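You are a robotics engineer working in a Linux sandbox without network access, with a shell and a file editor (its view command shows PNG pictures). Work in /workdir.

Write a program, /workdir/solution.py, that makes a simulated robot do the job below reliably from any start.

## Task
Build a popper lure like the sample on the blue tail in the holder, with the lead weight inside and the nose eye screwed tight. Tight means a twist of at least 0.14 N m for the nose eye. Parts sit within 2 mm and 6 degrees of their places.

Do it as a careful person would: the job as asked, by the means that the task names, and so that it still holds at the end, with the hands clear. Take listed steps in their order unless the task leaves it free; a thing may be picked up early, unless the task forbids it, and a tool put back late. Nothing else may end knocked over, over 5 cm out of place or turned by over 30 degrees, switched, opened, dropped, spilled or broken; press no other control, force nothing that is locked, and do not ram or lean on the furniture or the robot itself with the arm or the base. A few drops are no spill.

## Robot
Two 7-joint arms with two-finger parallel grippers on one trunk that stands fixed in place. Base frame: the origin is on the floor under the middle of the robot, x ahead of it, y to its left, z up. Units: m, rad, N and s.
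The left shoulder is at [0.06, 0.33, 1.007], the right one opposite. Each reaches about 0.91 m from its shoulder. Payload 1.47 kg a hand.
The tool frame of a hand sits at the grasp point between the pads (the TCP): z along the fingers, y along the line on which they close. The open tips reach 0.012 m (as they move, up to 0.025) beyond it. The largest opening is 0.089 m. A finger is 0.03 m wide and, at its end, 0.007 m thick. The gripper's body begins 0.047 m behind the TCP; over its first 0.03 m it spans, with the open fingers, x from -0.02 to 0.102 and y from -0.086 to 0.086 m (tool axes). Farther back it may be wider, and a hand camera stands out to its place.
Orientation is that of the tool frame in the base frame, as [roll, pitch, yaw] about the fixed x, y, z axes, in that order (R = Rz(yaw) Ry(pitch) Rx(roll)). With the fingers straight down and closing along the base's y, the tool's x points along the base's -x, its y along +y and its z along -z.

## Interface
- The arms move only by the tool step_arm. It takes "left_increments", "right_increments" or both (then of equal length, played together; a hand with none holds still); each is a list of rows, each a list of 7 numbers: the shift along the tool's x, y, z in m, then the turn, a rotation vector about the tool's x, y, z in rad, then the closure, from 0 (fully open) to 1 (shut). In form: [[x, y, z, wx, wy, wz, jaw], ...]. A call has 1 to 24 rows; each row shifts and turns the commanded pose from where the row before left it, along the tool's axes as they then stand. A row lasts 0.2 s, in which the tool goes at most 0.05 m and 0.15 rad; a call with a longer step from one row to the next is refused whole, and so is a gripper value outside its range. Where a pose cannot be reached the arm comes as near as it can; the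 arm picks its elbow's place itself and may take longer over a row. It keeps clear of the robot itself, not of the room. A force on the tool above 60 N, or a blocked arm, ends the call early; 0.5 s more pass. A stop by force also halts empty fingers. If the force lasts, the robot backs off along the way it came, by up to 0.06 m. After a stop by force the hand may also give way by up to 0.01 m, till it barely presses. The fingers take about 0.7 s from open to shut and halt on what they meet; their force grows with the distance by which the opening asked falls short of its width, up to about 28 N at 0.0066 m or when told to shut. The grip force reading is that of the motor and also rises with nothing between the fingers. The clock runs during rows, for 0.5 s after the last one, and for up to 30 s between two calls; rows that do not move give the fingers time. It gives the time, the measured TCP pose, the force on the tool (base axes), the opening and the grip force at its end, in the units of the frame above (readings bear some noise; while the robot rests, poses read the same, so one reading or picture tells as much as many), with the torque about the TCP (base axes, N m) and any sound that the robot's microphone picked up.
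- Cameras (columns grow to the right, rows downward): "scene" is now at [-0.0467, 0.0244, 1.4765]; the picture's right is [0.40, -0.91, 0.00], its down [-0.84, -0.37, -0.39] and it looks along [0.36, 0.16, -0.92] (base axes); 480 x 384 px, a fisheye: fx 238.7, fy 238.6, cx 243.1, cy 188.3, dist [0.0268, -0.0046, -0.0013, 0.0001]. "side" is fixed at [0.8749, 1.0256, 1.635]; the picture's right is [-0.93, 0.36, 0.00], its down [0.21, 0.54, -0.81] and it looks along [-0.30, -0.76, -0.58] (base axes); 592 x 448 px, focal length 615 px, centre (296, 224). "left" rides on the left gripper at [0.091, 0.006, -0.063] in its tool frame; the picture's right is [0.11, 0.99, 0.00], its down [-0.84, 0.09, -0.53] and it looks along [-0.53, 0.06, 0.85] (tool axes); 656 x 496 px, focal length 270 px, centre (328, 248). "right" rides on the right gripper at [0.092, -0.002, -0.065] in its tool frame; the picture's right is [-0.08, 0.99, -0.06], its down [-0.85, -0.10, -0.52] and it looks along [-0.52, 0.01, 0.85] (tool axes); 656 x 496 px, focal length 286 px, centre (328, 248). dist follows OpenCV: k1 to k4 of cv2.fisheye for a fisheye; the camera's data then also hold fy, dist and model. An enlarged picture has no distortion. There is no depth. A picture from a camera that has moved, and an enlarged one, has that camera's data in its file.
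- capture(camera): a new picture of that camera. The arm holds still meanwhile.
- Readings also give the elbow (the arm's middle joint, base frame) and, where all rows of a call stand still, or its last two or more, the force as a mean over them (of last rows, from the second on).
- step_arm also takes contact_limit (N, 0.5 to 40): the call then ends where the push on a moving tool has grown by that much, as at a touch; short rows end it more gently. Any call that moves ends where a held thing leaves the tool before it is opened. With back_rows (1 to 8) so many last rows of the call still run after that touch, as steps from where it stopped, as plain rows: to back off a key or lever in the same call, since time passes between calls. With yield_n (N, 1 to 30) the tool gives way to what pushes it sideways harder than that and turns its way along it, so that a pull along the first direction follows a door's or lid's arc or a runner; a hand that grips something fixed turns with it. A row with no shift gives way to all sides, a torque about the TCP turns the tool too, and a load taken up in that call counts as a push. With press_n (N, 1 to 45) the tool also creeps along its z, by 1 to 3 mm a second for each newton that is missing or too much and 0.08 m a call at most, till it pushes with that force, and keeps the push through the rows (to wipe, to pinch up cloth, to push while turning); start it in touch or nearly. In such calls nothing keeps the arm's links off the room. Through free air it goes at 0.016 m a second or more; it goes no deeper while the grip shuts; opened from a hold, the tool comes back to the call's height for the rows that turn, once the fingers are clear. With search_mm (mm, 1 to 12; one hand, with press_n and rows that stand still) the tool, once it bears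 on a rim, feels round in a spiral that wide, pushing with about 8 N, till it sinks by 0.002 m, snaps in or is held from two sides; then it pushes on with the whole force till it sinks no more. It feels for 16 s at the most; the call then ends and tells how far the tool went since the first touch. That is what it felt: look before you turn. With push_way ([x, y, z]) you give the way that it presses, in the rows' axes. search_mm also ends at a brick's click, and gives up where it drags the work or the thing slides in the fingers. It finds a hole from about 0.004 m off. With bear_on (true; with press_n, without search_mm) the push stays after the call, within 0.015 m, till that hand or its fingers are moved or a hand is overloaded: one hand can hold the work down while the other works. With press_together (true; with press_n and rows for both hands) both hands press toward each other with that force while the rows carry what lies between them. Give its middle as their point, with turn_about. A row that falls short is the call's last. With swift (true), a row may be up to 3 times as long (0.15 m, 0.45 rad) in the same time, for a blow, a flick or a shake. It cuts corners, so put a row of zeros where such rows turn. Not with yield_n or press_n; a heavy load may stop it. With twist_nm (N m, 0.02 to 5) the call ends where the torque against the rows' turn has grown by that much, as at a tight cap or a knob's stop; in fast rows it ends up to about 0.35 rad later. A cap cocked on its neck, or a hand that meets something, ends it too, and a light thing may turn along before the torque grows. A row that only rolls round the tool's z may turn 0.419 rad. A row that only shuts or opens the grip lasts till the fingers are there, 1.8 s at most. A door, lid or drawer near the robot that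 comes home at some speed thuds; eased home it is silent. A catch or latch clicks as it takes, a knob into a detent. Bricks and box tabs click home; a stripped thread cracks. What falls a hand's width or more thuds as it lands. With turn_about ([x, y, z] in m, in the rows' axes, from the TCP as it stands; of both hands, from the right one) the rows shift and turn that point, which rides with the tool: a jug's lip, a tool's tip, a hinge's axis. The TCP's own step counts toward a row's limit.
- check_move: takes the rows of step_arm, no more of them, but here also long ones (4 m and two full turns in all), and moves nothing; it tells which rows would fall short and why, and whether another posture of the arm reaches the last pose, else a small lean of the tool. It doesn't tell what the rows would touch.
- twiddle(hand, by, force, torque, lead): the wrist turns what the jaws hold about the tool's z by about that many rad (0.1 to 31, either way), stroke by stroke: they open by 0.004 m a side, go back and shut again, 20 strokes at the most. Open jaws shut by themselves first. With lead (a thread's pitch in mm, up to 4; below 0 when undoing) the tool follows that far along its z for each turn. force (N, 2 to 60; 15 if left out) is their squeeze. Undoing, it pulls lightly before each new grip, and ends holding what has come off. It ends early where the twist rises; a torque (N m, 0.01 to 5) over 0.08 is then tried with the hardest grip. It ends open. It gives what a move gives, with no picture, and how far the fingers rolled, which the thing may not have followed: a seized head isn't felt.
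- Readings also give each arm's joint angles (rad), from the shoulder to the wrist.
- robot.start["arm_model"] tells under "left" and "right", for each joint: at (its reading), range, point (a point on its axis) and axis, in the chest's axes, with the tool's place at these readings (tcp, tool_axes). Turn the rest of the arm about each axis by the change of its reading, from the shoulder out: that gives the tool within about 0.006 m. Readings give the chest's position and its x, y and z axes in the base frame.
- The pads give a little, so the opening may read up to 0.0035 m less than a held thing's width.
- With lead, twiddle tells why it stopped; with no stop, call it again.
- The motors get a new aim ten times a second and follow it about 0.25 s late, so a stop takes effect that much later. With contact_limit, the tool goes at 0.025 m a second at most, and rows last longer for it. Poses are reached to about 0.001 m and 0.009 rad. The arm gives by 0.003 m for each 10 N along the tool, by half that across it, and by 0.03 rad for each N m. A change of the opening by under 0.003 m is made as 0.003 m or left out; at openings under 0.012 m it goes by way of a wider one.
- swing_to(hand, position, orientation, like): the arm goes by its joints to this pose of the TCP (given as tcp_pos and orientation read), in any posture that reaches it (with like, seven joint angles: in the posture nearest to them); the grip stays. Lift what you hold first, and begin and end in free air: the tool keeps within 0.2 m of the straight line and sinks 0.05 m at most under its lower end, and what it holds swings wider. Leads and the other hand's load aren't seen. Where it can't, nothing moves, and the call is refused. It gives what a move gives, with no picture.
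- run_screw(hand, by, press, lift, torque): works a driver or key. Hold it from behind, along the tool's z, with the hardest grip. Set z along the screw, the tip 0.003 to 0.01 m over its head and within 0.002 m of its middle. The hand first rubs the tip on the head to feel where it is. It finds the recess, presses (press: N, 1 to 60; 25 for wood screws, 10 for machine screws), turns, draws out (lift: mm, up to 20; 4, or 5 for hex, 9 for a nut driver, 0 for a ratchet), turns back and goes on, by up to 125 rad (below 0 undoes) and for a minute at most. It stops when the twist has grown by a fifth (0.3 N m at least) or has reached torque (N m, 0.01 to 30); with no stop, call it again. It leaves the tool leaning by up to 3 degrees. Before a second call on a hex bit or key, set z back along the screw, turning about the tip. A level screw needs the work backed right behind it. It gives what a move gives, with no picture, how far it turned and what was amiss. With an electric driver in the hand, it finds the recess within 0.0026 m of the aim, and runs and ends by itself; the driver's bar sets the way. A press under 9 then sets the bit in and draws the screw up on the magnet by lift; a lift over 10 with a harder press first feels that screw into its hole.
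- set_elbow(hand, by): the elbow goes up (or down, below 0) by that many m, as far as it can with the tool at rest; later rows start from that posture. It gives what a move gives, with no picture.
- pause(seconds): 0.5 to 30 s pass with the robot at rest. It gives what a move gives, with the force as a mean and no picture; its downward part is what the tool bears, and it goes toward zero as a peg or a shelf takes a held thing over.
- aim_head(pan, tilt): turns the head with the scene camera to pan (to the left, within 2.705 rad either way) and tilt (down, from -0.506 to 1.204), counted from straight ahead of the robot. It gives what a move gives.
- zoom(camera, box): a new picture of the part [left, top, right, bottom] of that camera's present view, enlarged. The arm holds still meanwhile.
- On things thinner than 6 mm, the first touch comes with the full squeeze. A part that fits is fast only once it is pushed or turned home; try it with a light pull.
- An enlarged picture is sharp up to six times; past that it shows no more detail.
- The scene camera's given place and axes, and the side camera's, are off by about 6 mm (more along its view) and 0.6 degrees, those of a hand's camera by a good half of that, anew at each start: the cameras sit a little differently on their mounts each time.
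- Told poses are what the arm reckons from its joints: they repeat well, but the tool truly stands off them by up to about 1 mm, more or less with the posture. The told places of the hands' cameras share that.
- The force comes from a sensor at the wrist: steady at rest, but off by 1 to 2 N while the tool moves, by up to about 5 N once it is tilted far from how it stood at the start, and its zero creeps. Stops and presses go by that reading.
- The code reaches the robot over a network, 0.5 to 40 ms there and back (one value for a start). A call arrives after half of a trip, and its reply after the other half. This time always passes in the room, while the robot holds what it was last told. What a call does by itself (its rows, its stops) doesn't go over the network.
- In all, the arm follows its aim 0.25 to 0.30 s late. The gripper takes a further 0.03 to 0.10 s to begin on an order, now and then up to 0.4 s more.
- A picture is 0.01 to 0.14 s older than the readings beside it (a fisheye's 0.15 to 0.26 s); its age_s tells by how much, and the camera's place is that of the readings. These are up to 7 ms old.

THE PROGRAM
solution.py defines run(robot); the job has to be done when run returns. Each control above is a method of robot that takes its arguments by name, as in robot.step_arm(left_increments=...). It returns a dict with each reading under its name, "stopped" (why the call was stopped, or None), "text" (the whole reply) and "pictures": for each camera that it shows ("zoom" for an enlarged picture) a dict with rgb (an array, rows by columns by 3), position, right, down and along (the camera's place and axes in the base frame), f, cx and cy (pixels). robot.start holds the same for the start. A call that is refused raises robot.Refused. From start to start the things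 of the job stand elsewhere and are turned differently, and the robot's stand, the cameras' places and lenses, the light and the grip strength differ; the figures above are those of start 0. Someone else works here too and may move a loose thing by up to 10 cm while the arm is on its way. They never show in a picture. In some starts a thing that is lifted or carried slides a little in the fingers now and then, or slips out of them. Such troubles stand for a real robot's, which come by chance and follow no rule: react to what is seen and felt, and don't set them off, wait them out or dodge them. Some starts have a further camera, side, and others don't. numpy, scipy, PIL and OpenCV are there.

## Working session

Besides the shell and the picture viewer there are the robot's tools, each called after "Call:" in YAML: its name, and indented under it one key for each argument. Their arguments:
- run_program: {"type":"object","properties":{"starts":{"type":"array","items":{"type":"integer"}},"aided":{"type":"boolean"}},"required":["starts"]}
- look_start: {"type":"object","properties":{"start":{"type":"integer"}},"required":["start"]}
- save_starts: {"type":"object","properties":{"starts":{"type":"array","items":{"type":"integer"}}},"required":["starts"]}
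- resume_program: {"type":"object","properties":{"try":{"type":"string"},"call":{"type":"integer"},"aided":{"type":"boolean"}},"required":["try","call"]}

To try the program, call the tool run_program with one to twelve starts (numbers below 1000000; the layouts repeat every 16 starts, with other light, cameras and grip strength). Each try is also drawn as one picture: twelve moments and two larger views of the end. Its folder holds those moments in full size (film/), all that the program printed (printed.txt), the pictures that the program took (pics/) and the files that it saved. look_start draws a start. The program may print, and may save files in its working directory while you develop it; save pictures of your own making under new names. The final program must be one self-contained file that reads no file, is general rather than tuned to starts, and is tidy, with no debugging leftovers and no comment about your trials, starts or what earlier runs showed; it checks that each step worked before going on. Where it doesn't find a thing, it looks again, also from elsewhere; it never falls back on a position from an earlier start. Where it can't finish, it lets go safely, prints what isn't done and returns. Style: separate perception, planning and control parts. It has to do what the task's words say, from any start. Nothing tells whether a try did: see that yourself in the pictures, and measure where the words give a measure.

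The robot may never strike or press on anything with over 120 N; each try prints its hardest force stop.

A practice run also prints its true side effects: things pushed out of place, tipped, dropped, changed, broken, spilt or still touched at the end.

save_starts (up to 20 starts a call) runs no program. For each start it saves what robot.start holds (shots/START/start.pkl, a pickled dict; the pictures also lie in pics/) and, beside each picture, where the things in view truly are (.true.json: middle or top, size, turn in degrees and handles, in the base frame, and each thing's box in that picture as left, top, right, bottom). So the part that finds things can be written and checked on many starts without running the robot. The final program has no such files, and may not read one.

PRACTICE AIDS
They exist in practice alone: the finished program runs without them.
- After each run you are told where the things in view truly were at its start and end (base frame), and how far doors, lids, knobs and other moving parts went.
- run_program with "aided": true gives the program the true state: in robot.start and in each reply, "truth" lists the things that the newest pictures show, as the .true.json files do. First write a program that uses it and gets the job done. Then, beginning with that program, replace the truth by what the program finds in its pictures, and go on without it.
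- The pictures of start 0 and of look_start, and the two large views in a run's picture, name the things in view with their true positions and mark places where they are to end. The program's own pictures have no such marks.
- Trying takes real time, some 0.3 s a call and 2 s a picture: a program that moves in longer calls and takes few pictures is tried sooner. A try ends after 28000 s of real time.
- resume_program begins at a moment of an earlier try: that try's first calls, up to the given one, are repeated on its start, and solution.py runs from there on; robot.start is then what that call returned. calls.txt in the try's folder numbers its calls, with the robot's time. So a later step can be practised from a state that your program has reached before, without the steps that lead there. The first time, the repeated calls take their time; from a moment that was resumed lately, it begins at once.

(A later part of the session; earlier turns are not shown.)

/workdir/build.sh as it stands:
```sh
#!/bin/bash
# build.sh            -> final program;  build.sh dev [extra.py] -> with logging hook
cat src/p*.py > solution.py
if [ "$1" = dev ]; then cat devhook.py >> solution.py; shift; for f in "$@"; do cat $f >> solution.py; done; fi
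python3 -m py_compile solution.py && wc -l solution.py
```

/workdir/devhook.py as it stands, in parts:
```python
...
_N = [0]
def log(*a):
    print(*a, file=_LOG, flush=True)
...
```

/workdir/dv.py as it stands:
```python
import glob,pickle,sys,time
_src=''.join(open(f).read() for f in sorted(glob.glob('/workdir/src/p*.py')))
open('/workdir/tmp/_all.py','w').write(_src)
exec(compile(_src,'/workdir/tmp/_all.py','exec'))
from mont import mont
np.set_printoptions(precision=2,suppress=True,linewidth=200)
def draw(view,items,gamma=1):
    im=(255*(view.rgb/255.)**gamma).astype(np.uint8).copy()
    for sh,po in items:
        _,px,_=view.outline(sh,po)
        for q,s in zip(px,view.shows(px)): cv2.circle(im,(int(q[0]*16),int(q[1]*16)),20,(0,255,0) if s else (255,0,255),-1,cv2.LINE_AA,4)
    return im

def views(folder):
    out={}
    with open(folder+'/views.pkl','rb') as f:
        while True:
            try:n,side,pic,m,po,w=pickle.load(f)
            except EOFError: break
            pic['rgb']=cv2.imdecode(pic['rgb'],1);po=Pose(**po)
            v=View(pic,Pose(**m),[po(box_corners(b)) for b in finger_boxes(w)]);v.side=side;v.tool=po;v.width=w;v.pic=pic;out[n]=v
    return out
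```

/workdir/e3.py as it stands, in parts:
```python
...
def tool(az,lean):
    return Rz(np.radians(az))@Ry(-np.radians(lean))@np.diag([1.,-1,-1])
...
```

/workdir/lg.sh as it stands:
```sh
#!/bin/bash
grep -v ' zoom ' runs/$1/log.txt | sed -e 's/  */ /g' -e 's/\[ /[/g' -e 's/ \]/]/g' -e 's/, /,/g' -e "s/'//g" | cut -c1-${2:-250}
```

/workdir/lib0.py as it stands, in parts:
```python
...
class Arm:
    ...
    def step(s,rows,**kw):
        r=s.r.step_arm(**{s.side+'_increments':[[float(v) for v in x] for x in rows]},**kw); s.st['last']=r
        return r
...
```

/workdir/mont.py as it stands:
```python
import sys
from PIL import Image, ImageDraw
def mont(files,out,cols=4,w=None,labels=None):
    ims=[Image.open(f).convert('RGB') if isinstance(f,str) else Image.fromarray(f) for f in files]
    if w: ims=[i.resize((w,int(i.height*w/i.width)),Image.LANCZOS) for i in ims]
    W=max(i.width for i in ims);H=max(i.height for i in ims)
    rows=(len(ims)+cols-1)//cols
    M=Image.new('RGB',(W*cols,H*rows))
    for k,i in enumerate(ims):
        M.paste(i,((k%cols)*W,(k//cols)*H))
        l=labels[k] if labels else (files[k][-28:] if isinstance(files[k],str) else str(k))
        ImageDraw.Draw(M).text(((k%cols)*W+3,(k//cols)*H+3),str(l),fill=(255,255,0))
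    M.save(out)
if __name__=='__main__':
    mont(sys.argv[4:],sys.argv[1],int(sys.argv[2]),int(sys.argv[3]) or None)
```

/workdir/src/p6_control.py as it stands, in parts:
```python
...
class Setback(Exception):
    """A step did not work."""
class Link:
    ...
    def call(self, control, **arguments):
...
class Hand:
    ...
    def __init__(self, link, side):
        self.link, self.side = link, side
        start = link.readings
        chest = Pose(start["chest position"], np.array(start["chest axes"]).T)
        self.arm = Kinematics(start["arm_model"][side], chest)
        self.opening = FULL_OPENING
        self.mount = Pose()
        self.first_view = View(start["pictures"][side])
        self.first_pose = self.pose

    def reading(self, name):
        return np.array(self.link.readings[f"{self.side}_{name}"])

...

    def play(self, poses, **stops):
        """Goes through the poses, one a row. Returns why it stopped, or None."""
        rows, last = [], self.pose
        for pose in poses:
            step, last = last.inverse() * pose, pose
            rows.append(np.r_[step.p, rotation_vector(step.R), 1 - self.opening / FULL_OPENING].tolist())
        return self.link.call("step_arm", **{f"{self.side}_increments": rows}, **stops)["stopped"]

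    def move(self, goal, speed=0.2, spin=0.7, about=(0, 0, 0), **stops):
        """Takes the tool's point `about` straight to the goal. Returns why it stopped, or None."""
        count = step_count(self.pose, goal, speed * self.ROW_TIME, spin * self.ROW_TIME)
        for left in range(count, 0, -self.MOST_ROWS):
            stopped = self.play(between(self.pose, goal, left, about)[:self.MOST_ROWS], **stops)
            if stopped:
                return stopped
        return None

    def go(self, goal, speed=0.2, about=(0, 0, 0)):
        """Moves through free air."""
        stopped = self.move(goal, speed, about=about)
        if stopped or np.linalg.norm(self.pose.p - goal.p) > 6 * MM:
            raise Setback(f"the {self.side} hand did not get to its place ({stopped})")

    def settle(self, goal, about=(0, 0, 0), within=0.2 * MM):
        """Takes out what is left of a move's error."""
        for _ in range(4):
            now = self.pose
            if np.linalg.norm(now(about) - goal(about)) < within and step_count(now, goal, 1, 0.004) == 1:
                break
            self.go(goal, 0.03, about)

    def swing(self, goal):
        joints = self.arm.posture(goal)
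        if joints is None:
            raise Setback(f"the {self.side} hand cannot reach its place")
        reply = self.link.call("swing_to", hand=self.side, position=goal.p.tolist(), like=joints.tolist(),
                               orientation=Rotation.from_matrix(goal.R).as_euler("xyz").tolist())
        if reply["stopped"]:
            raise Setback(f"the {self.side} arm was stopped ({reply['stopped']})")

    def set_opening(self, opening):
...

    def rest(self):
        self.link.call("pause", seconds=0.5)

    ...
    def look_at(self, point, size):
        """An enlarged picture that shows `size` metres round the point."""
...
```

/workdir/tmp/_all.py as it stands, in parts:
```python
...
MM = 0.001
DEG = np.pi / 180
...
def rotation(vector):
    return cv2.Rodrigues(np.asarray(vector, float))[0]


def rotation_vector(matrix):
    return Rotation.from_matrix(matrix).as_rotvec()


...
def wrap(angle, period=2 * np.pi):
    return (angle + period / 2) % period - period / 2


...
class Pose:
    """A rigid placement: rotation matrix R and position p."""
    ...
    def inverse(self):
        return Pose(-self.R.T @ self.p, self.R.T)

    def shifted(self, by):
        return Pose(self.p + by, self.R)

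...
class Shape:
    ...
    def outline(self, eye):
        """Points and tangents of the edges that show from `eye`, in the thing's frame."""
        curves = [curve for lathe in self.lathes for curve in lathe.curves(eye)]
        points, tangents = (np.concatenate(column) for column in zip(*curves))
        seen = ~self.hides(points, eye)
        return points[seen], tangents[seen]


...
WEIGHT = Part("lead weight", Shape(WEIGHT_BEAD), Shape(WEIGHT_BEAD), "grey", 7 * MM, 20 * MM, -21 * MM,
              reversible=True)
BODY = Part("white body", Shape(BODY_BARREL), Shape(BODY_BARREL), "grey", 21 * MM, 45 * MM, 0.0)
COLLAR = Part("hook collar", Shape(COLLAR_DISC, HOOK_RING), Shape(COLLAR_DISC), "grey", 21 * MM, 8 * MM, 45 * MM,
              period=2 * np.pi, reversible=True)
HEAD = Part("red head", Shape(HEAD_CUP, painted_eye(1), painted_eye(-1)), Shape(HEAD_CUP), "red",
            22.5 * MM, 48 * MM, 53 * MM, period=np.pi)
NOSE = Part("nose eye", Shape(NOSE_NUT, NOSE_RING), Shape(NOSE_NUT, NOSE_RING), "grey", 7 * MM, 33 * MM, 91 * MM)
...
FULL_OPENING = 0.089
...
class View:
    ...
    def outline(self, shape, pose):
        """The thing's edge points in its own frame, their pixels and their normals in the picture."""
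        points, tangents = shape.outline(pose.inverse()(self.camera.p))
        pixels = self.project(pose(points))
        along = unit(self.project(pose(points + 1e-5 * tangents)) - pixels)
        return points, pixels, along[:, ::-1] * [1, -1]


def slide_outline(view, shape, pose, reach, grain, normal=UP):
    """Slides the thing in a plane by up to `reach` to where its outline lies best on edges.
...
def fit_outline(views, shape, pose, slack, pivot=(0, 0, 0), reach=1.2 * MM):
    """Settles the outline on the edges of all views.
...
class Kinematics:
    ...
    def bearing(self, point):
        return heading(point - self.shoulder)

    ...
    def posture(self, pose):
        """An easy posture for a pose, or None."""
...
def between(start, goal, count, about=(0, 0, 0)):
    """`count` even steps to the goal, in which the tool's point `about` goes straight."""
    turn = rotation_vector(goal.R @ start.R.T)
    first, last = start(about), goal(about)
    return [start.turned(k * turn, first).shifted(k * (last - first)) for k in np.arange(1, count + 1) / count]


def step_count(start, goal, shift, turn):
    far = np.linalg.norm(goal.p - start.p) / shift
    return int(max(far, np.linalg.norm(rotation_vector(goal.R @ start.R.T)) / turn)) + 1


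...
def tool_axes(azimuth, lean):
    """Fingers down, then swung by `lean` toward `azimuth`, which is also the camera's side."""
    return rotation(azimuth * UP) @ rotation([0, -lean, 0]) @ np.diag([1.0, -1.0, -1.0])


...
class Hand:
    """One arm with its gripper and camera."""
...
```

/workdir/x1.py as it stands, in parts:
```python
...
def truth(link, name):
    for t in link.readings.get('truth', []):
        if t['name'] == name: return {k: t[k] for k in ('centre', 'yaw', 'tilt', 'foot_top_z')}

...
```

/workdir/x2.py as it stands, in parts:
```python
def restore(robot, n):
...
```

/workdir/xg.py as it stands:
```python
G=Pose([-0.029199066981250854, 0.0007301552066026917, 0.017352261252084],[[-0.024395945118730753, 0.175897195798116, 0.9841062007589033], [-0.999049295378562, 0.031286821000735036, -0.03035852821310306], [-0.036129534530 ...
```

```bash
cd /workdir
python3 - <<'E'
s=open('src/p6_control.py').read()
a=s.index('    def play(');b=s.index('    def rest(')
s=s[:a]+'''    def play(self, poses, **stops):
        """Goes through the poses, one a row. Returns why it ended early, or None."""
        rows = []
        for pose in poses:
            step, self.aim = self.aim.inverse() * pose, pose
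            rows.append(np.r_[step.p, rotation_vector(step.R), 1 - self.opening / FULL_OPENING].tolist())
        reply = self.link.call("step_arm", **{f"{self.side}_increments": rows}, **stops)
        stopped = reply["stopped"] or ("out of reach" if "out of reach" in reply["text"] else None)
        if stopped or "press_n" in stops:
            self.aim = self.pose
        return stopped

    def move(self, goal, speed=0.2, spin=0.7, about=(0, 0, 0), **stops):
        """Takes the tool's point `about` straight to the goal. Returns why it ended early, or None."""
        count = step_count(self.aim, goal, speed * self.ROW_TIME, spin * self.ROW_TIME)
        poses = between(self.aim, goal, count, about)
        for first in range(0, count, self.MOST_ROWS):
            stopped = self.play(poses[first:first + self.MOST_ROWS], **stops)
            if stopped:
                return stopped
        return None

    def go(self, goal, speed=0.2, about=(0, 0, 0)):
        """Moves through free air."""
        stopped = self.move(goal, speed, about=about)
        if stopped or np.linalg.norm(self.pose.p - goal.p) > 5 * MM:
            raise Setback(f"the {self.side} hand did not get to its place ({stopped})")

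    def swing(self, goal):
        joints = self.arm.posture(goal)
        if joints is None:
            raise Setback(f"the {self.side} hand cannot reach its place")
        reply = self.link.call("swing_to", hand=self.side, position=goal.p.tolist(), like=joints.tolist(),
                               orientation=Rotation.from_matrix(goal.R).as_euler("xyz").tolist())
        self.aim = self.pose if reply["stopped"] else goal
        if reply["stopped"]:
            raise Setback(f"the {self.side} arm was stopped ({reply['stopped']})")

    def set_opening(self, opening):
        self.opening = float(np.clip(opening, 0, FULL_OPENING))
        self.play([self.aim] * 2)

'''+s[b:]
s=s.replace("self.first_pose = self.pose","self.first_pose = self.aim = self.pose")
open('src/p6_control.py','w').write(s)
E
cat > x4.py <<'E'

def twist(h):
    out = []
    for k in range(2):
        if k: h.rest()
        out.append((h.reading('ft_torque') + np.cross(h.pose.p - h.tip, h.reading('contact_force')))[2])
    return np.round(out, 3).tolist()

def run(robot):
    link, L, R = restore(robot, 241); h = L
    try:
        yaw = (h.pose * G).yaw
        h.go(h.aim.shifted([0, 0, .06]))
        b = h.arm.bearing(h.tip); g = np.array([-.0065, 0, .0245 - .005]); c = h.tip + [0, 0, .0128]
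        def at(a):
            M = tool_axes(a, 36 * DEG); return Pose(c - M @ g, M)
        a = b + wrap(yaw - b, np.pi / 2)
        h.swing(at(a).shifted([0, 0, .08])); h.opening = .033; h.go(at(a), .1)
        for k in range(34):
            h.set_opening(0); t0 = twist(h)
            st = h.move(at(b - 45 * DEG), spin=.5, about=g, twist_nm=.1)
            t1 = twist(h)
            if st or k % 4 == 0:
                h.look_at(h.tip + [0, 0, .01], .07)
                log('TRUTH', truth(link, 'nose eye'), [(truth(link, n) or {}).get('yaw') for n in ('red lure head', 'silver hook collar', 'blue lure tail')])
            log('STROKE', k, _N[0], 'w', h.width, t0, t1, 'F', h.reading('contact_force'), 'az %.0f' % ((h.pose.yaw - b) / DEG), (st or '')[:120], h.reading('elbow'))
            if st: break
            h.set_opening(.033); h.go(at(b + 45 * DEG), about=g)
    except Exception:
        log(traceback.format_exc()); print('exception')
E
./build.sh dev x1.py xs.py x2.py xg.py x4.py
```

```text
826 solution.py
```

Call:
resume_program:
  try: "010_start0"
  call: 241
  aided: true

```text
start 0: the program ran to its end; ended at 308 s after 38 calls; force stops 0; side effects: the hand isn't clear of popper head; picture: runs/011_start0/film.png
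truly, at the start (base frame, m): lead weight middle [0.562, 0.246, 0.812], turned -33.0 degrees; white lure body middle [0.62, 0.04, 0.825], turned 171.0 degrees; silver hook collar middle [0.639, 0.351, 0.806], turned 175.0 degrees; red lure head middle [0.732, 0.314, 0.826], turned -65.0 degrees; nose eye middle [0.633, 0.176, 0.807], turned 55.0 degrees; blue lure tail middle [0.684, 0.125, 0.89], turned -89.0 degrees
truly, at the end (base frame, m): white lure body middle [0.684, 0.126, 0.898], turned 156.0 degrees; silver hook collar middle [0.68, 0.128, 0.924], turned 151.0 degrees; red lure head middle [0.684, 0.126, 0.952], turned -85.0 degrees; nose eye middle [0.684, 0.125, 0.987], turned 28.0 degrees; blue lure tail middle [0.684, 0.125, 0.89], turned -90.0 degrees; lure sample middle [0.769, 0.133, 0.827], turned -99.0 degrees; measuring jug middle [0.904, 0.039, 0.875], turned 148.0 degrees; blue tub lid middle [0.91, 0.266, 0.859], turned -89.0 degrees; white rinse tub middle [0.91, 0.266, 0.832], turned -89.0 degrees; tackle drawer middle [0.677, 0.246, 0.683], slid to 0.0453 (shut 0.0, open 0.32); large lead pyramid sinker middle [0.575, 0.273, 0.676], turned 82.0 degrees; degreaser bottle trigger middle [1.027, 0.297, 1.027], turned to -0.0 degrees (shut 0.0, open 20.0); degreaser bottle middle [1.047, 0.266, 0.937], turned -57.0 degrees
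truly, parts that move: tackle drawer slides from 0 (shut) to 320 (open) mm: 45.3 at the start, 45.3 to 45.3 on the way, 45.3 at the end; degreaser bottle trigger turns from 0 (shut) to 20 (open) degrees: -0 at the start, -0 to -0 on the way, -0 at the end
exception
```

```bash
cd /workdir; ./lg.sh 011_start0 300 | grep -v -E '^[0-9]+ '
```

```text
TRUTH {centre: [0.684,0.125,0.987],yaw: 28.0,tilt: 0,foot_top_z: [0.971,1.004]} [-84.0,152.0,-91.0]
STROKE 0 252 w 0.0224 [-0.181,-0.181] [-0.096,-0.085] F [0.4 1. 1.9] az -45 [0.21 0.33 1.26]
STROKE 1 258 w 0.0044 [-0.139,-0.151] [-0.046,-0.066] F [0.1 1.4 4.6] az -45 [0.21 0.33 1.27]
STROKE 2 264 w 0.0224 [-0.12,-0.099] [-0.055,-0.086] F [1.3 1.6 2.] az -45 [0.21 0.33 1.27]
STROKE 3 270 w 0.0044 [-0.11,-0.12] [-0.053,-0.064] F [0.9 1.4 1.7] az -45 [0.21 0.33 1.27]
TRUTH {centre: [0.682,0.125,0.987],yaw: 27.0,tilt: 1,foot_top_z: [0.97,1.003]} [-85.0,151.0,-91.0]
STROKE 4 277 w 0.0224 [-0.112,-0.102] [-0.059,-0.075] F [1.8 1.9 1.7] az -45 [0.21 0.33 1.27]
Traceback (most recent call last):
 File "solution.py",line 824,in run
 h.set_opening(.033); h.go(at(b + 45 * DEG),about=g)
 ~~~~^^^^^^^^^^^^^^^^^^^^^^^^^^^
 File "solution.py",line 571,in go
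 raise Setback(f"the {self.side} hand did not get to its place ({stopped})")
<run_path>.Setback: the left hand did not get to its place (None)
```

```bash
cd /workdir && ./lg.sh 011_start0 200 | grep -E '^[0-9]+ t' | cut -d' ' -f1,5- | head -24; python3 - <<'E'
from dv import *
V=views('runs/011_start0')
mont([v.rgb for v in V.values()],'tmp/a.png',2,500)
E
```

```text
245 2 rows [59. -1.8 10.8 0. 0. 0.] -> p [662. 130. 1056.5] F [0.8,4.4,3.6] T [0.26,0.45,-0.67] w36.1 g 0.0 
246 -> p [678.9 126.2 1087.9] F [0.8,1.9,1.4] T [-0.21,0.19,-0.19] w36.1 g 0.2 
247 5 rows [-47. 0. 64.7 0. 0. 0.] -> p [678.1 126. 1008.1] F [0.8,1.7,1.3] T [-0.19,0.19,-0.17] w33.2 g 0.0 
248 2 rows [0. 0. 0. 0. 0. 0.] -> p [678. 126. 1008.] F [0.8,1.7,1.2] T [-0.19,0.18,-0.17] w22.4 g 28.2 
250 9 rows [0.2 -5.4 0.2 -509. 0. 700.6] {twist_nm: 0.1} -> p [681. 130.6 1007.8] F [0.4,1.1,1.9] T [0.01,0.13,-0.09] w22.4 g 27.8 
253 2 rows [0. 0. 0. 0. 0. 0.] -> p [680.9 130.6 1007.8] F [0.5,1.1,1.9] T [0.01,0.12,-0.1] w32.8 g 0.1 
254 12 rows [0.5 9.7 0.4 923.3 -0. -1270.8] -> p [677.3 121.8 1007.9] F [0.5,1.3,0.9] T [-0.22,0.11,-0.09] w32.8 g 0.0 
255 2 rows [0. 0. 0. 0. 0. 0.] -> p [677.5 122.3 1009.2] F [0.4,1.6,2.4] T [-0.23,0.08,-0.13] w4.4 g 25.8 
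257 16 rows [0.4 -9.7 0.3 -923.3 0. 1270.8] {twist_nm: 0.1} -> p [679.8 131.1 1009.2] F [0.0,1.3,4.6] T [0.03,0.05,-0.04] w4.4 g 25.9 
259 2 rows [0. 0. 0. 0. 0. 0.] -> p [679.9 131.2 1008.5] F [0.1,1.2,1.8] T [-0.01,0.07,-0.07] w32.8 g 0.1 
260 12 rows [0.5 9.7 0.4 923.3 -0. -1270.8] -> p [677. 122.8 1008.4] F [0.7,1.5,0.8] T [-0.22,0.13,-0.1] w32.8 g 0.2 
261 2 rows [0. 0. 0. 0. 0. 0.] -> p [676.9 122.8 1008.6] F [0.6,1.6,1.0] T [-0.22,0.13,-0.11] w22.4 g 28.1 
263 16 rows [0.4 -9.7 0.3 -923.3 -0. 1270.8] {twist_nm: 0.1} -> p [679.2 131.2 1008.6] F [1.4,1.2,2.0] T [0.13,-0.12,-0.04] w22.4 g 27.6 
265 2 rows [0. 0. 0. 0. 0. 0.] -> p [679.1 131. 1008.6] F [-0.1,1.0,2.0] T [0.04,0.05,-0.05] w32.8 g 0.1 
266 12 rows [0.5 9.7 0.4 923.3 0. -1270.8] -> p [675.9 123.1 1007.6] F [0.9,1.3,1.0] T [-0.2,0.17,-0.08] w32.8 g 0.1 
267 2 rows [0. 0. 0. 0. 0. 0.] -> p [675.8 123. 1007.6] F [0.7,1.4,2.2] T [-0.23,0.11,-0.1] w4.4 g 25.9 
269 16 rows [0.4 -9.7 0.3 -923.3 -0. 1270.8] {twist_nm: 0.1} -> p [678.7 132.1 1007.6] F [0.8,1.4,1.8] T [0.1,-0.06,-0.04] w4.4 g 26.3 
271 2 rows [0. 0. 0. 0. 0. 0.] -> p [678.6 132.1 1007.6] F [0.1,1.1,1.8] T [0.01,0.07,-0.06] w32.8 g 0.1 
272 12 rows [0.5 9.7 0.4 923.3 0. -1270.8] -> p [674.9 123.9 1007.8] F [0.5,1.2,0.8] T [-0.19,0.11,-0.09] w32.8 g 0.0 
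273 2 rows [0. 0. 0. 0. 0. 0.] -> p [674.9 123.9 1007.7] F [0.5,1.4,0.8] T [-0.2,0.12,-0.1] w22.4 g 28.3 
275 16 rows [0.4 -9.7 0.3 -923.3 -0. 1270.8] {twist_nm: 0.1} -> p [678.1 132.4 1007.7] F [1.1,1.8,1.8] T [0.13,-0.1,-0.04] w22.4 g 28.5 
278 2 rows [0. 0. 0. 0. 0. 0.] -> p [677.7 132.4 1007.5] F [0.2,1.0,1.9] T [0.04,0.09,-0.07] w32.8 g 0.1 
279 12 rows [0.5 9.7 0.4 923.3 0. -1270.8] -> p [673.5 124.3 1007.4] F [0.7,1.6,0.9] T [-0.23,0.14,-0.1] w32.8 g 0.0 
```

View /workdir/tmp/a.png

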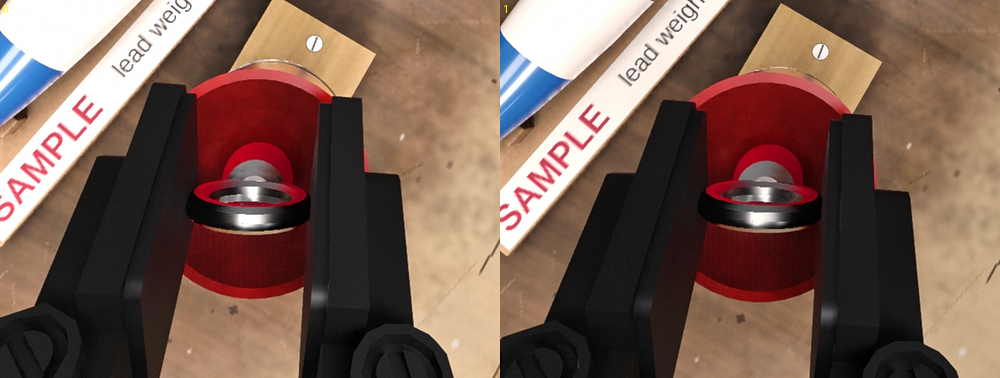

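```bash
cd /workdir && python3 - <<'E'
s=open('src/p6_control.py').read()
s=s.replace('''            step, self.aim = self.aim.inverse() * pose, pose
            rows.append(np.r_[step.p, rotation_vector(step.R), 1 - self.opening / FULL_OPENING].tolist())
''','''            step = self.aim.inverse() * pose
            row = np.r_[step.p, rotation_vector(step.R), 1 - self.opening / FULL_OPENING].round(4)
            self.aim = self.aim * Pose(row[:3], rotation(row[3:6]))
            rows.append(row.tolist())
''')
open('src/p6_control.py','w').write(s)
E
./build.sh dev x1.py xs.py x2.py xg.py x4.py
```

```text
828 solution.py
```

Call:
resume_program:
  try: "010_start0"
  call: 241
  aided: true

```text
start 0: the program ran to its end; ended at 524 s after 155 calls; force stops 0; side effects: popper eye is still touched; picture: runs/012_start0/film.png
truly, at the start (base frame, m): lead weight middle [0.562, 0.246, 0.812], turned -33.0 degrees; white lure body middle [0.62, 0.04, 0.825], turned 171.0 degrees; silver hook collar middle [0.639, 0.351, 0.806], turned 175.0 degrees; red lure head middle [0.732, 0.314, 0.826], turned -65.0 degrees; nose eye middle [0.633, 0.176, 0.807], turned 55.0 degrees; blue lure tail middle [0.684, 0.125, 0.89], turned -89.0 degrees
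truly, at the end (base frame, m): white lure body middle [0.684, 0.125, 0.898], turned 156.0 degrees; silver hook collar middle [0.68, 0.127, 0.924], turned 151.0 degrees; red lure head middle [0.685, 0.125, 0.952], turned -85.0 degrees; nose eye middle [0.684, 0.125, 0.983], turned 120.0 degrees; blue lure tail middle [0.684, 0.125, 0.89], turned -90.0 degrees; lure sample middle [0.769, 0.133, 0.827], turned -99.0 degrees; measuring jug middle [0.904, 0.039, 0.875], turned 148.0 degrees; blue tub lid middle [0.91, 0.266, 0.859], turned -89.0 degrees; white rinse tub middle [0.91, 0.266, 0.832], turned -89.0 degrees; tackle drawer middle [0.677, 0.246, 0.683], slid to 0.0453 (shut 0.0, open 0.32); large lead pyramid sinker middle [0.575, 0.273, 0.676], turned 82.0 degrees; degreaser bottle trigger middle [1.027, 0.297, 1.027], turned to -0.0 degrees (shut 0.0, open 20.0); degreaser bottle middle [1.047, 0.266, 0.937], turned -57.0 degrees
truly, parts that move: tackle drawer slides from 0 (shut) to 320 (open) mm: 45.3 at the start, 45.3 to 45.3 on the way, 45.3 at the end; degreaser bottle trigger turns from 0 (shut) to 20 (open) degrees: -0 at the start, -0 to -0 on the way, -0 at the end
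```

```bash
cd /workdir; ./lg.sh 012_start0 300 | grep -v -E '^[0-9]+ ';  ./lg.sh 012_start0 300 | tail -8
```

```text
TRUTH {centre: [0.684,0.125,0.987],yaw: 28.0,tilt: 0,foot_top_z: [0.971,1.004]} [-84.0,152.0,-91.0]
STROKE 0 252 w 0.0224 [-0.181,-0.181] [-0.063,-0.074] F [0.2 1.1 2.] az -45 [0.21 0.33 1.27]
STROKE 1 258 w 0.0044 [-0.118,-0.119] [-0.054,-0.064] F [0.1 1.2 4.6] az -45 [0.21 0.33 1.26]
STROKE 2 264 w 0.022 [-0.117,-0.096] [-0.052,-0.052] F [-0.1 1. 1.7] az -45 [0.21 0.33 1.26]
STROKE 3 270 w 0.0044 [-0.096,-0.096] [-0.054,-0.064] F [0.2 1. 4.4] az -45 [0.21 0.33 1.27]
TRUTH {centre: [0.684,0.125,0.987],yaw: 27.0,tilt: 0,foot_top_z: [0.97,1.003]} [-85.0,151.0,-91.0]
STROKE 4 277 w 0.022 [-0.107,-0.117] [-0.05,-0.072] F [0. 0.6 1.7] az -45 [0.21 0.33 1.26]
STROKE 5 283 w 0.0044 [-0.107,-0.108] [-0.065,-0.054] F [0.1 1. 4.8] az -45 [0.21 0.33 1.26]
STROKE 6 289 w 0.0224 [-0.117,-0.106] [-0.044,-0.053] F [0.1 1. 1.6] az -45 [0.21 0.33 1.27]
STROKE 7 295 w 0.0044 [-0.128,-0.118] [-0.055,-0.055] F [0.3 1.1 4.6] az -45 [0.21 0.33 1.26]
TRUTH {centre: [0.684,0.125,0.986],yaw: 27.0,tilt: 0,foot_top_z: [0.97,1.002]} [-86.0,151.0,-91.0]
STROKE 8 302 w 0.022 [-0.117,-0.138] [-0.032,-0.042] F [-0.1 1. 1.9] az -45 [0.21 0.33 1.26]
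STROKE 9 308 w 0.0044 [-0.128,-0.128] [-0.054,-0.065] F [0.1 1.5 4.4] az -45 [0.21 0.33 1.26]
STROKE 10 314 w 0.0224 [-0.118,-0.118] [-0.066,-0.074] F [0.2 1. 2.] az -45 [0.21 0.33 1.26]
STROKE 11 320 w 0.0044 [-0.108,-0.119] [-0.065,-0.054] F [0. 1.3 4.6] az -45 [0.21 0.33 1.26]
TRUTH {centre: [0.684,0.125,0.985],yaw: 27.0,tilt: 0,foot_top_z: [0.969,1.002]} [-86.0,150.0,-91.0]
STROKE 12 327 w 0.0224 [-0.106,-0.116] [-0.066,-0.075] F [0.3 1. 1.7] az -45 [0.21 0.33 1.26]
STROKE 13 333 w 0.0044 [-0.14,-0.119] [-0.056,-0.064] F [-0.1 1.7 2.5] az -45 [0.21 0.33 1.26]
STROKE 14 339 w 0.0224 [-0.096,-0.107] [-0.073,-0.062] F [-0.1 0.9 2.] az -45 [0.21 0.33 1.26]
STROKE 15 345 w 0.0044 [-0.109,-0.109] [-0.077,-0.067] F [0.1 2. 2.] az -45 [0.21 0.33 1.26]
TRUTH {centre: [0.684,0.125,0.985],yaw: 27.0,tilt: 0,foot_top_z: [0.968,1.001]} [-86.0,150.0,-91.0]
STROKE 16 352 w 0.0224 [-0.106,-0.106] [-0.064,-0.074] F [0.2 1.1 2.] az -45 [0.21 0.33 1.26]
STROKE 17 358 w 0.0044 [-0.089,-0.089] [-0.054,-0.055] F [-0.1 1.9 1.8] az -45 [0.21 0.33 1.26]
STROKE 18 364 w 0.0224 [-0.118,-0.129] [-0.075,-0.075] F [0.3 1.1 2.] az -45 [0.21 0.33 1.26]
STROKE 19 370 w 0.0044 [-0.09,-0.09] [-0.058,-0.068] F [0.2 2. 1.9] az -45 [0.21 0.33 1.26]
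TRUTH {centre: [0.684,0.125,0.984],yaw: 26.0,tilt: 0,foot_top_z: [0.968,1.0]} [-86.0,150.0,-91.0]
STROKE 20 377 w 0.0224 [-0.097,-0.107] [-0.063,-0.064] F [0.3 0.8 2.1] az -45 [0.21 0.33 1.26]
STROKE 21 383 w 0.0044 [-0.12,-0.13] [-0.085,-0.087] F [0.3 1.7 2.2] az -45 [0.21 0.33 1.26]
STROKE 22 389 w 0.0224 [-0.108,-0.119] [-0.065,-0.064] F [0.2 0.9 2.] az -45 [0.21 0.33 1.26]
TRUTH {centre: [0.684,0.125,0.983],yaw: 120.0,tilt: 0,foot_top_z: [0.967,1.0]} [-85.0,151.0,-90.0]
STROKE 23 396 w 0.0044 [-0.109,-0.099] [-0.096,-0.097] F [0.5 1.4 2.1] az -41 stopped in row 16 (left hand): the torque grew by the amount asked; the commanded pose is now the measured one [0.2 0.33 1.27]
390 t513.5 step_ l 2 rows [0. 0. 0. 0. 0. 0.] -> p [681.1 130.7 1007.6] F [0.3,1.0,2.0] T [0.03,0.11,-0.07] w32.8 g 0.1 
391 t516.4 step_ l 12 rows [0.5 9.7 0.4 923.4 0. -1270.8] -> p [678.8 122.8 1007.9] F [0.7,2.2,0.9] T [-0.31,0.14,-0.14] w32.8 g 0.1 
392 t517.8 step_ l 2 rows [0. 0. 0. 0. 0. 0.] -> p [678.4 122.3 1007.9] F [0.3,1.8,1.4] T [-0.22,0.16,-0.1] w4.4 g 25.8 
393 pause F [0.4,1.7,1.5] [-1.6,-0.4,-0.1]
394 t522.8 step_ l 16 rows [0.4 -9.7 0.3 -923.4 0. 1270.8] {twist_nm: 0.1} -> p [680.8 130.2 1007.8] F [0.2,1.4,2.1] T [-0.01,0.13,-0.09] w4.4 g 25.8 stopped in row 16 (left hand): the torque grew by the amount asked; the commanded pose is 
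395 pause F [0.5,1.4,2.1] [-1.6,-0.2,0.0]
TRUTH {centre: [0.684,0.125,0.983],yaw: 120.0,tilt: 0,foot_top_z: [0.967,1.0]} [-85.0,151.0,-90.0]
STROKE 23 396 w 0.0044 [-0.109,-0.099] [-0.096,-0.097] F [0.5 1.4 2.1] az -41 stopped in row 16 (left hand): the torque grew by the amount asked; the commanded pose is now the measured one [0.2 0.33 1.27]
```

```bash
cd /workdir
cat > x5.py <<'E'

def run(robot):
    link, L, R = restore(robot, 396); h = L
    try:
        b = h.arm.bearing(h.tip); g = np.array([-.0065, 0, .0245 - .005]); c = h.tip + [0, 0, .0128]
        def at(a):
            M = tool_axes(a, 36 * DEG); return Pose(c - M @ g, M)
        def tw(): return round(float((h.reading('ft_torque') + np.cross(h.pose.p - h.tip, h.reading('contact_force')))[2]), 3)
        def show():
            h.look_at(h.tip + [0, 0, .01], .07)
            log('TRUTH', truth(link, 'nose eye'), [(truth(link, n) or {}).get('yaw') for n in ('red lure head', 'silver hook collar', 'blue lure tail')])
        for k in range(8):
            st = h.move(at(b - 45 * DEG), spin=.5, about=g, twist_nm=.15)
            log('STROKE', k, _N[0], 'w', h.width, tw(), 'az %.1f' % ((h.pose.yaw - b) / DEG), st)
            if st: break
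            h.set_opening(.033); h.move(at(b + 45 * DEG), spin=2, about=g, swift=True); h.set_opening(0)
        show(); a = h.pose.yaw
        for k in range(1, 16):
            h.move(at(a - k * 1.5 * DEG), about=g); t = tw()
            log('STEP', _N[0], 'w', h.width, t, 'az %.1f' % ((h.pose.yaw - b) / DEG), h.reading('contact_force'), link.readings['text'].split('tilt')[-1][:150])
            if k % 4 == 0: show()
            if t > .8: break
        show()
    except Exception:
        log(traceback.format_exc()); print('exception')
E
./build.sh dev x1.py xs.py x2.py xg.py x5.py
```

```text
823 solution.py
```

Call:
resume_program:
  try: "012_start0"
  call: 396
  aided: true

```text
start 0: the program ran to its end; ended at 546 s after 28 calls; force stops 0; side effects: popper eye is still touched; picture: runs/013_start0/film.png
truly, at the start (base frame, m): lead weight middle [0.562, 0.246, 0.812], turned -33.0 degrees; white lure body middle [0.62, 0.04, 0.825], turned 171.0 degrees; silver hook collar middle [0.639, 0.351, 0.806], turned 175.0 degrees; red lure head middle [0.732, 0.314, 0.826], turned -65.0 degrees; nose eye middle [0.633, 0.176, 0.807], turned 55.0 degrees; blue lure tail middle [0.684, 0.125, 0.89], turned -89.0 degrees
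truly, at the end (base frame, m): white lure body middle [0.684, 0.126, 0.898], turned 152.0 degrees; silver hook collar middle [0.68, 0.128, 0.924], turned 147.0 degrees; red lure head middle [0.685, 0.126, 0.952], turned -89.0 degrees; nose eye middle [0.684, 0.126, 0.983], turned 56.0 degrees; blue lure tail middle [0.684, 0.126, 0.89], turned -94.0 degrees; lure sample middle [0.769, 0.133, 0.827], turned -99.0 degrees; measuring jug middle [0.904, 0.039, 0.875], turned 148.0 degrees; blue tub lid middle [0.91, 0.266, 0.859], turned -89.0 degrees; white rinse tub middle [0.91, 0.266, 0.832], turned -89.0 degrees; tackle drawer middle [0.677, 0.246, 0.683], slid to 0.0453 (shut 0.0, open 0.32); large lead pyramid sinker middle [0.575, 0.273, 0.676], turned 82.0 degrees; degreaser bottle trigger middle [1.027, 0.297, 1.027], turned to -0.0 degrees (shut 0.0, open 20.0); degreaser bottle middle [1.047, 0.266, 0.937], turned -57.0 degrees
truly, parts that move: tackle drawer slides from 0 (shut) to 320 (open) mm: 45.3 at the start, 45.3 to 45.3 on the way, 45.3 at the end; degreaser bottle trigger turns from 0 (shut) to 20 (open) degrees: -0 at the start, -0 to -0 on the way, -0 at the end
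```

```bash
cd /workdir; ./lg.sh 013_start0 200 | grep -v -E '^[0-9]+ .* 1 rows'
```

```text
397 capture {camera: left}
398 capture {camera: right}
399 pause F [0.4,1.5,2.2] [-1.7,-0.3,0.0]
STROKE 0 400 w 0.0044 -0.016 az -44.7 None
401 t526.9 step_ l 2 rows [0. 0. 0. 0. 0. 0.] -> p [681.2 130.4 1007.6] F [0.5,1.0,1.9] T [0.02,0.13,-0.09] w32.8 g 0.1 
402 t529.2 step_ l 4 rows [1.6 9.5 1.1 923.3 0. -1270.8] {swift: True} -> p [678.6 123.1 1008.2] F [0.6,1.6,1.0] T [-0.25,0.14,-0.11] w32.8 g 0.0 
403 t531.3 step_ l 2 rows [0. 0. 0. 0. 0. 0.] -> p [678.4 122.3 1008.] F [0.8,2.4,1.0] T [-0.13,0.1,-0.11] w22.4 g 28.0 
404 t534.9 step_ l 16 rows [0.4 -9.7 0.2 -923.3 0. 1270.8] {twist_nm: 0.15} -> p [677.7 126.6 1008.] F [0.8,1.4,1.6] T [-0.32,0.24,-0.18] w22.4 g 27.5 stopped in row 8 (left hand): the torque grew by 
STROKE 1 404 w 0.0224 -0.19 az 4.2 stopped in row 8 (left hand): the torque grew by the amount asked; the commanded pose is now the measured one
TRUTH {centre: [0.683,0.126,0.983],yaw: 77.0,tilt: 0,foot_top_z: [0.967,1.0]} [-86.0,150.0,-91.0]
STEP 406 w 0.0224 -0.06 az 2.9 [0.2 1.8 1.6] : [0.417,1.169]
STEP 407 w 0.0224 0.02 az 1.8 [0.5 1.6 1.5] : [0.417,1.169]
STEP 408 w 0.0224 0.02 az 0.1 [0.3 1.8 1.6] : [0.417,1.169]
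STEP 409 w 0.0224 0.029 az -1.5 [0.4 1.8 1.8] : [0.417,1.169]
TRUTH {centre: [0.684,0.126,0.983],yaw: 72.0,tilt: 0,foot_top_z: [0.967,1.0]} [-89.0,148.0,-93.0]
STEP 411 w 0.0224 0.027 az -2.7 [0.5 2.3 2.2] : [0.417,1.169]
STEP 412 w 0.0224 0.05 az -4.3 [0.5 1.6 1.9] : [0.417,1.169]
STEP 413 w 0.0224 0.061 az -5.7 [0.3 1.7 1.8] : [0.417,1.169]
STEP 414 w 0.0224 0.062 az -7.4 [0.4 1.3 1.8] : [0.417,1.169]
TRUTH {centre: [0.684,0.127,0.983],yaw: 66.0,tilt: 1,foot_top_z: [0.967,1.0]} [-89.0,147.0,-94.0]
STEP 416 w 0.0224 0.044 az -8.8 [1.6 2. 1.7] : [0.417,1.169]
STEP 417 w 0.0224 0.049 az -10.2 [0.5 1.8 1.9] : [0.417,1.169]
STEP 418 w 0.0224 0.08 az -12.0 [0.7 1.6 1.8] : [0.417,1.169]
STEP 419 w 0.0224 0.101 az -13.3 [0.6 1.3 2.] : [0.417,1.169]
TRUTH {centre: [0.684,0.126,0.983],yaw: 60.0,tilt: 0,foot_top_z: [0.967,1.0]} [-89.0,147.0,-94.0]
STEP 421 w 0.0224 0.101 az -14.9 [0.4 1.6 1.9] : [0.417,1.169]
STEP 422 w 0.0224 0.11 az -16.3 [0.6 1.5 2.] : [0.417,1.169]
STEP 423 w 0.0224 0.1 az -17.6 [0.5 1.7 2.] : [0.417,1.169]
TRUTH {centre: [0.684,0.126,0.983],yaw: 56.0,tilt: 1,foot_top_z: [0.967,1.0]} [-89.0,147.0,-94.0]
```

```bash
cd /workdir
python3 - <<'E'
from dv import *
V=views('runs/007_start0');V.update(views('runs/009_start0'))
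def start(v,part,g,at,yaw):
    return Pose(v.tool(g)-[0,0,at],rotation([0,0,yaw*DEG]))
ims=[]
G=eval(open('xg.py').read()[2:])
for n,part,g,at,yaw in((71,WEIGHT,[-.006,0,.0206],.016,0),(105,BODY,[0,0,.0115],.045,0),(136,COLLAR,[-.008,0,.0205],.0055,155),(155,HEAD,[0,0,.011],.048,-65),(164,HEAD,[0,0,.011],.048,-81),(210,NOSE,0,0,0)):
    v=V[n];P=v.tool*G if part is NOSE else start(v,part,g,at,yaw)
    sc,P=slide_outline(v,part.shape,P,.003,.0003)
    su,Q=fit_outline([v],part.shape,P,[.002,.002,.002,.03,.03,.05],[0,0,at]);print(n,sc,su,(Q.p-P.p)*1e3,Q.axis/DEG)
    im=draw(v,[(part.shape,Q)],.7);_,px,_=v.outline(part.shape,Q);c=(px.min(0)+px.max(0))/2;h=np.ptp(px,axis=0).max()/2+15
    ims.append(cv2.warpAffine(im,np.array([[1,0,h-c[0]],[0,1,h-c[1]]])*260/h,(520,520)))
mont(ims,'tmp/a.png',3)
E
```

```text
71 0.4930581 0.75 [-0.12  0.08 -0.5 ] [-0.08 -0.   57.3 ]
105 0.56889516 0.9478260869565217 [ 0.53 -0.03  0.71] [-0.26 -0.04 57.3 ]
136 0.42280957 0.7166666666666667 [ 0.84 -0.55  0.91] [-0.31  0.13 57.29]
155 0.5183675 0.8545454545454545 [ 0.41 -0.18  0.9 ] [-0.02  0.05 57.3 ]
164 0.55208707 0.8597285067873304 [ 0.28 -0.19  0.75] [-0.11  0.   57.3 ]
210 0.55260193 0.8647540983606558 [ 0.15  0.04 -0.19] [ 0.33  0.45 57.29]
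```

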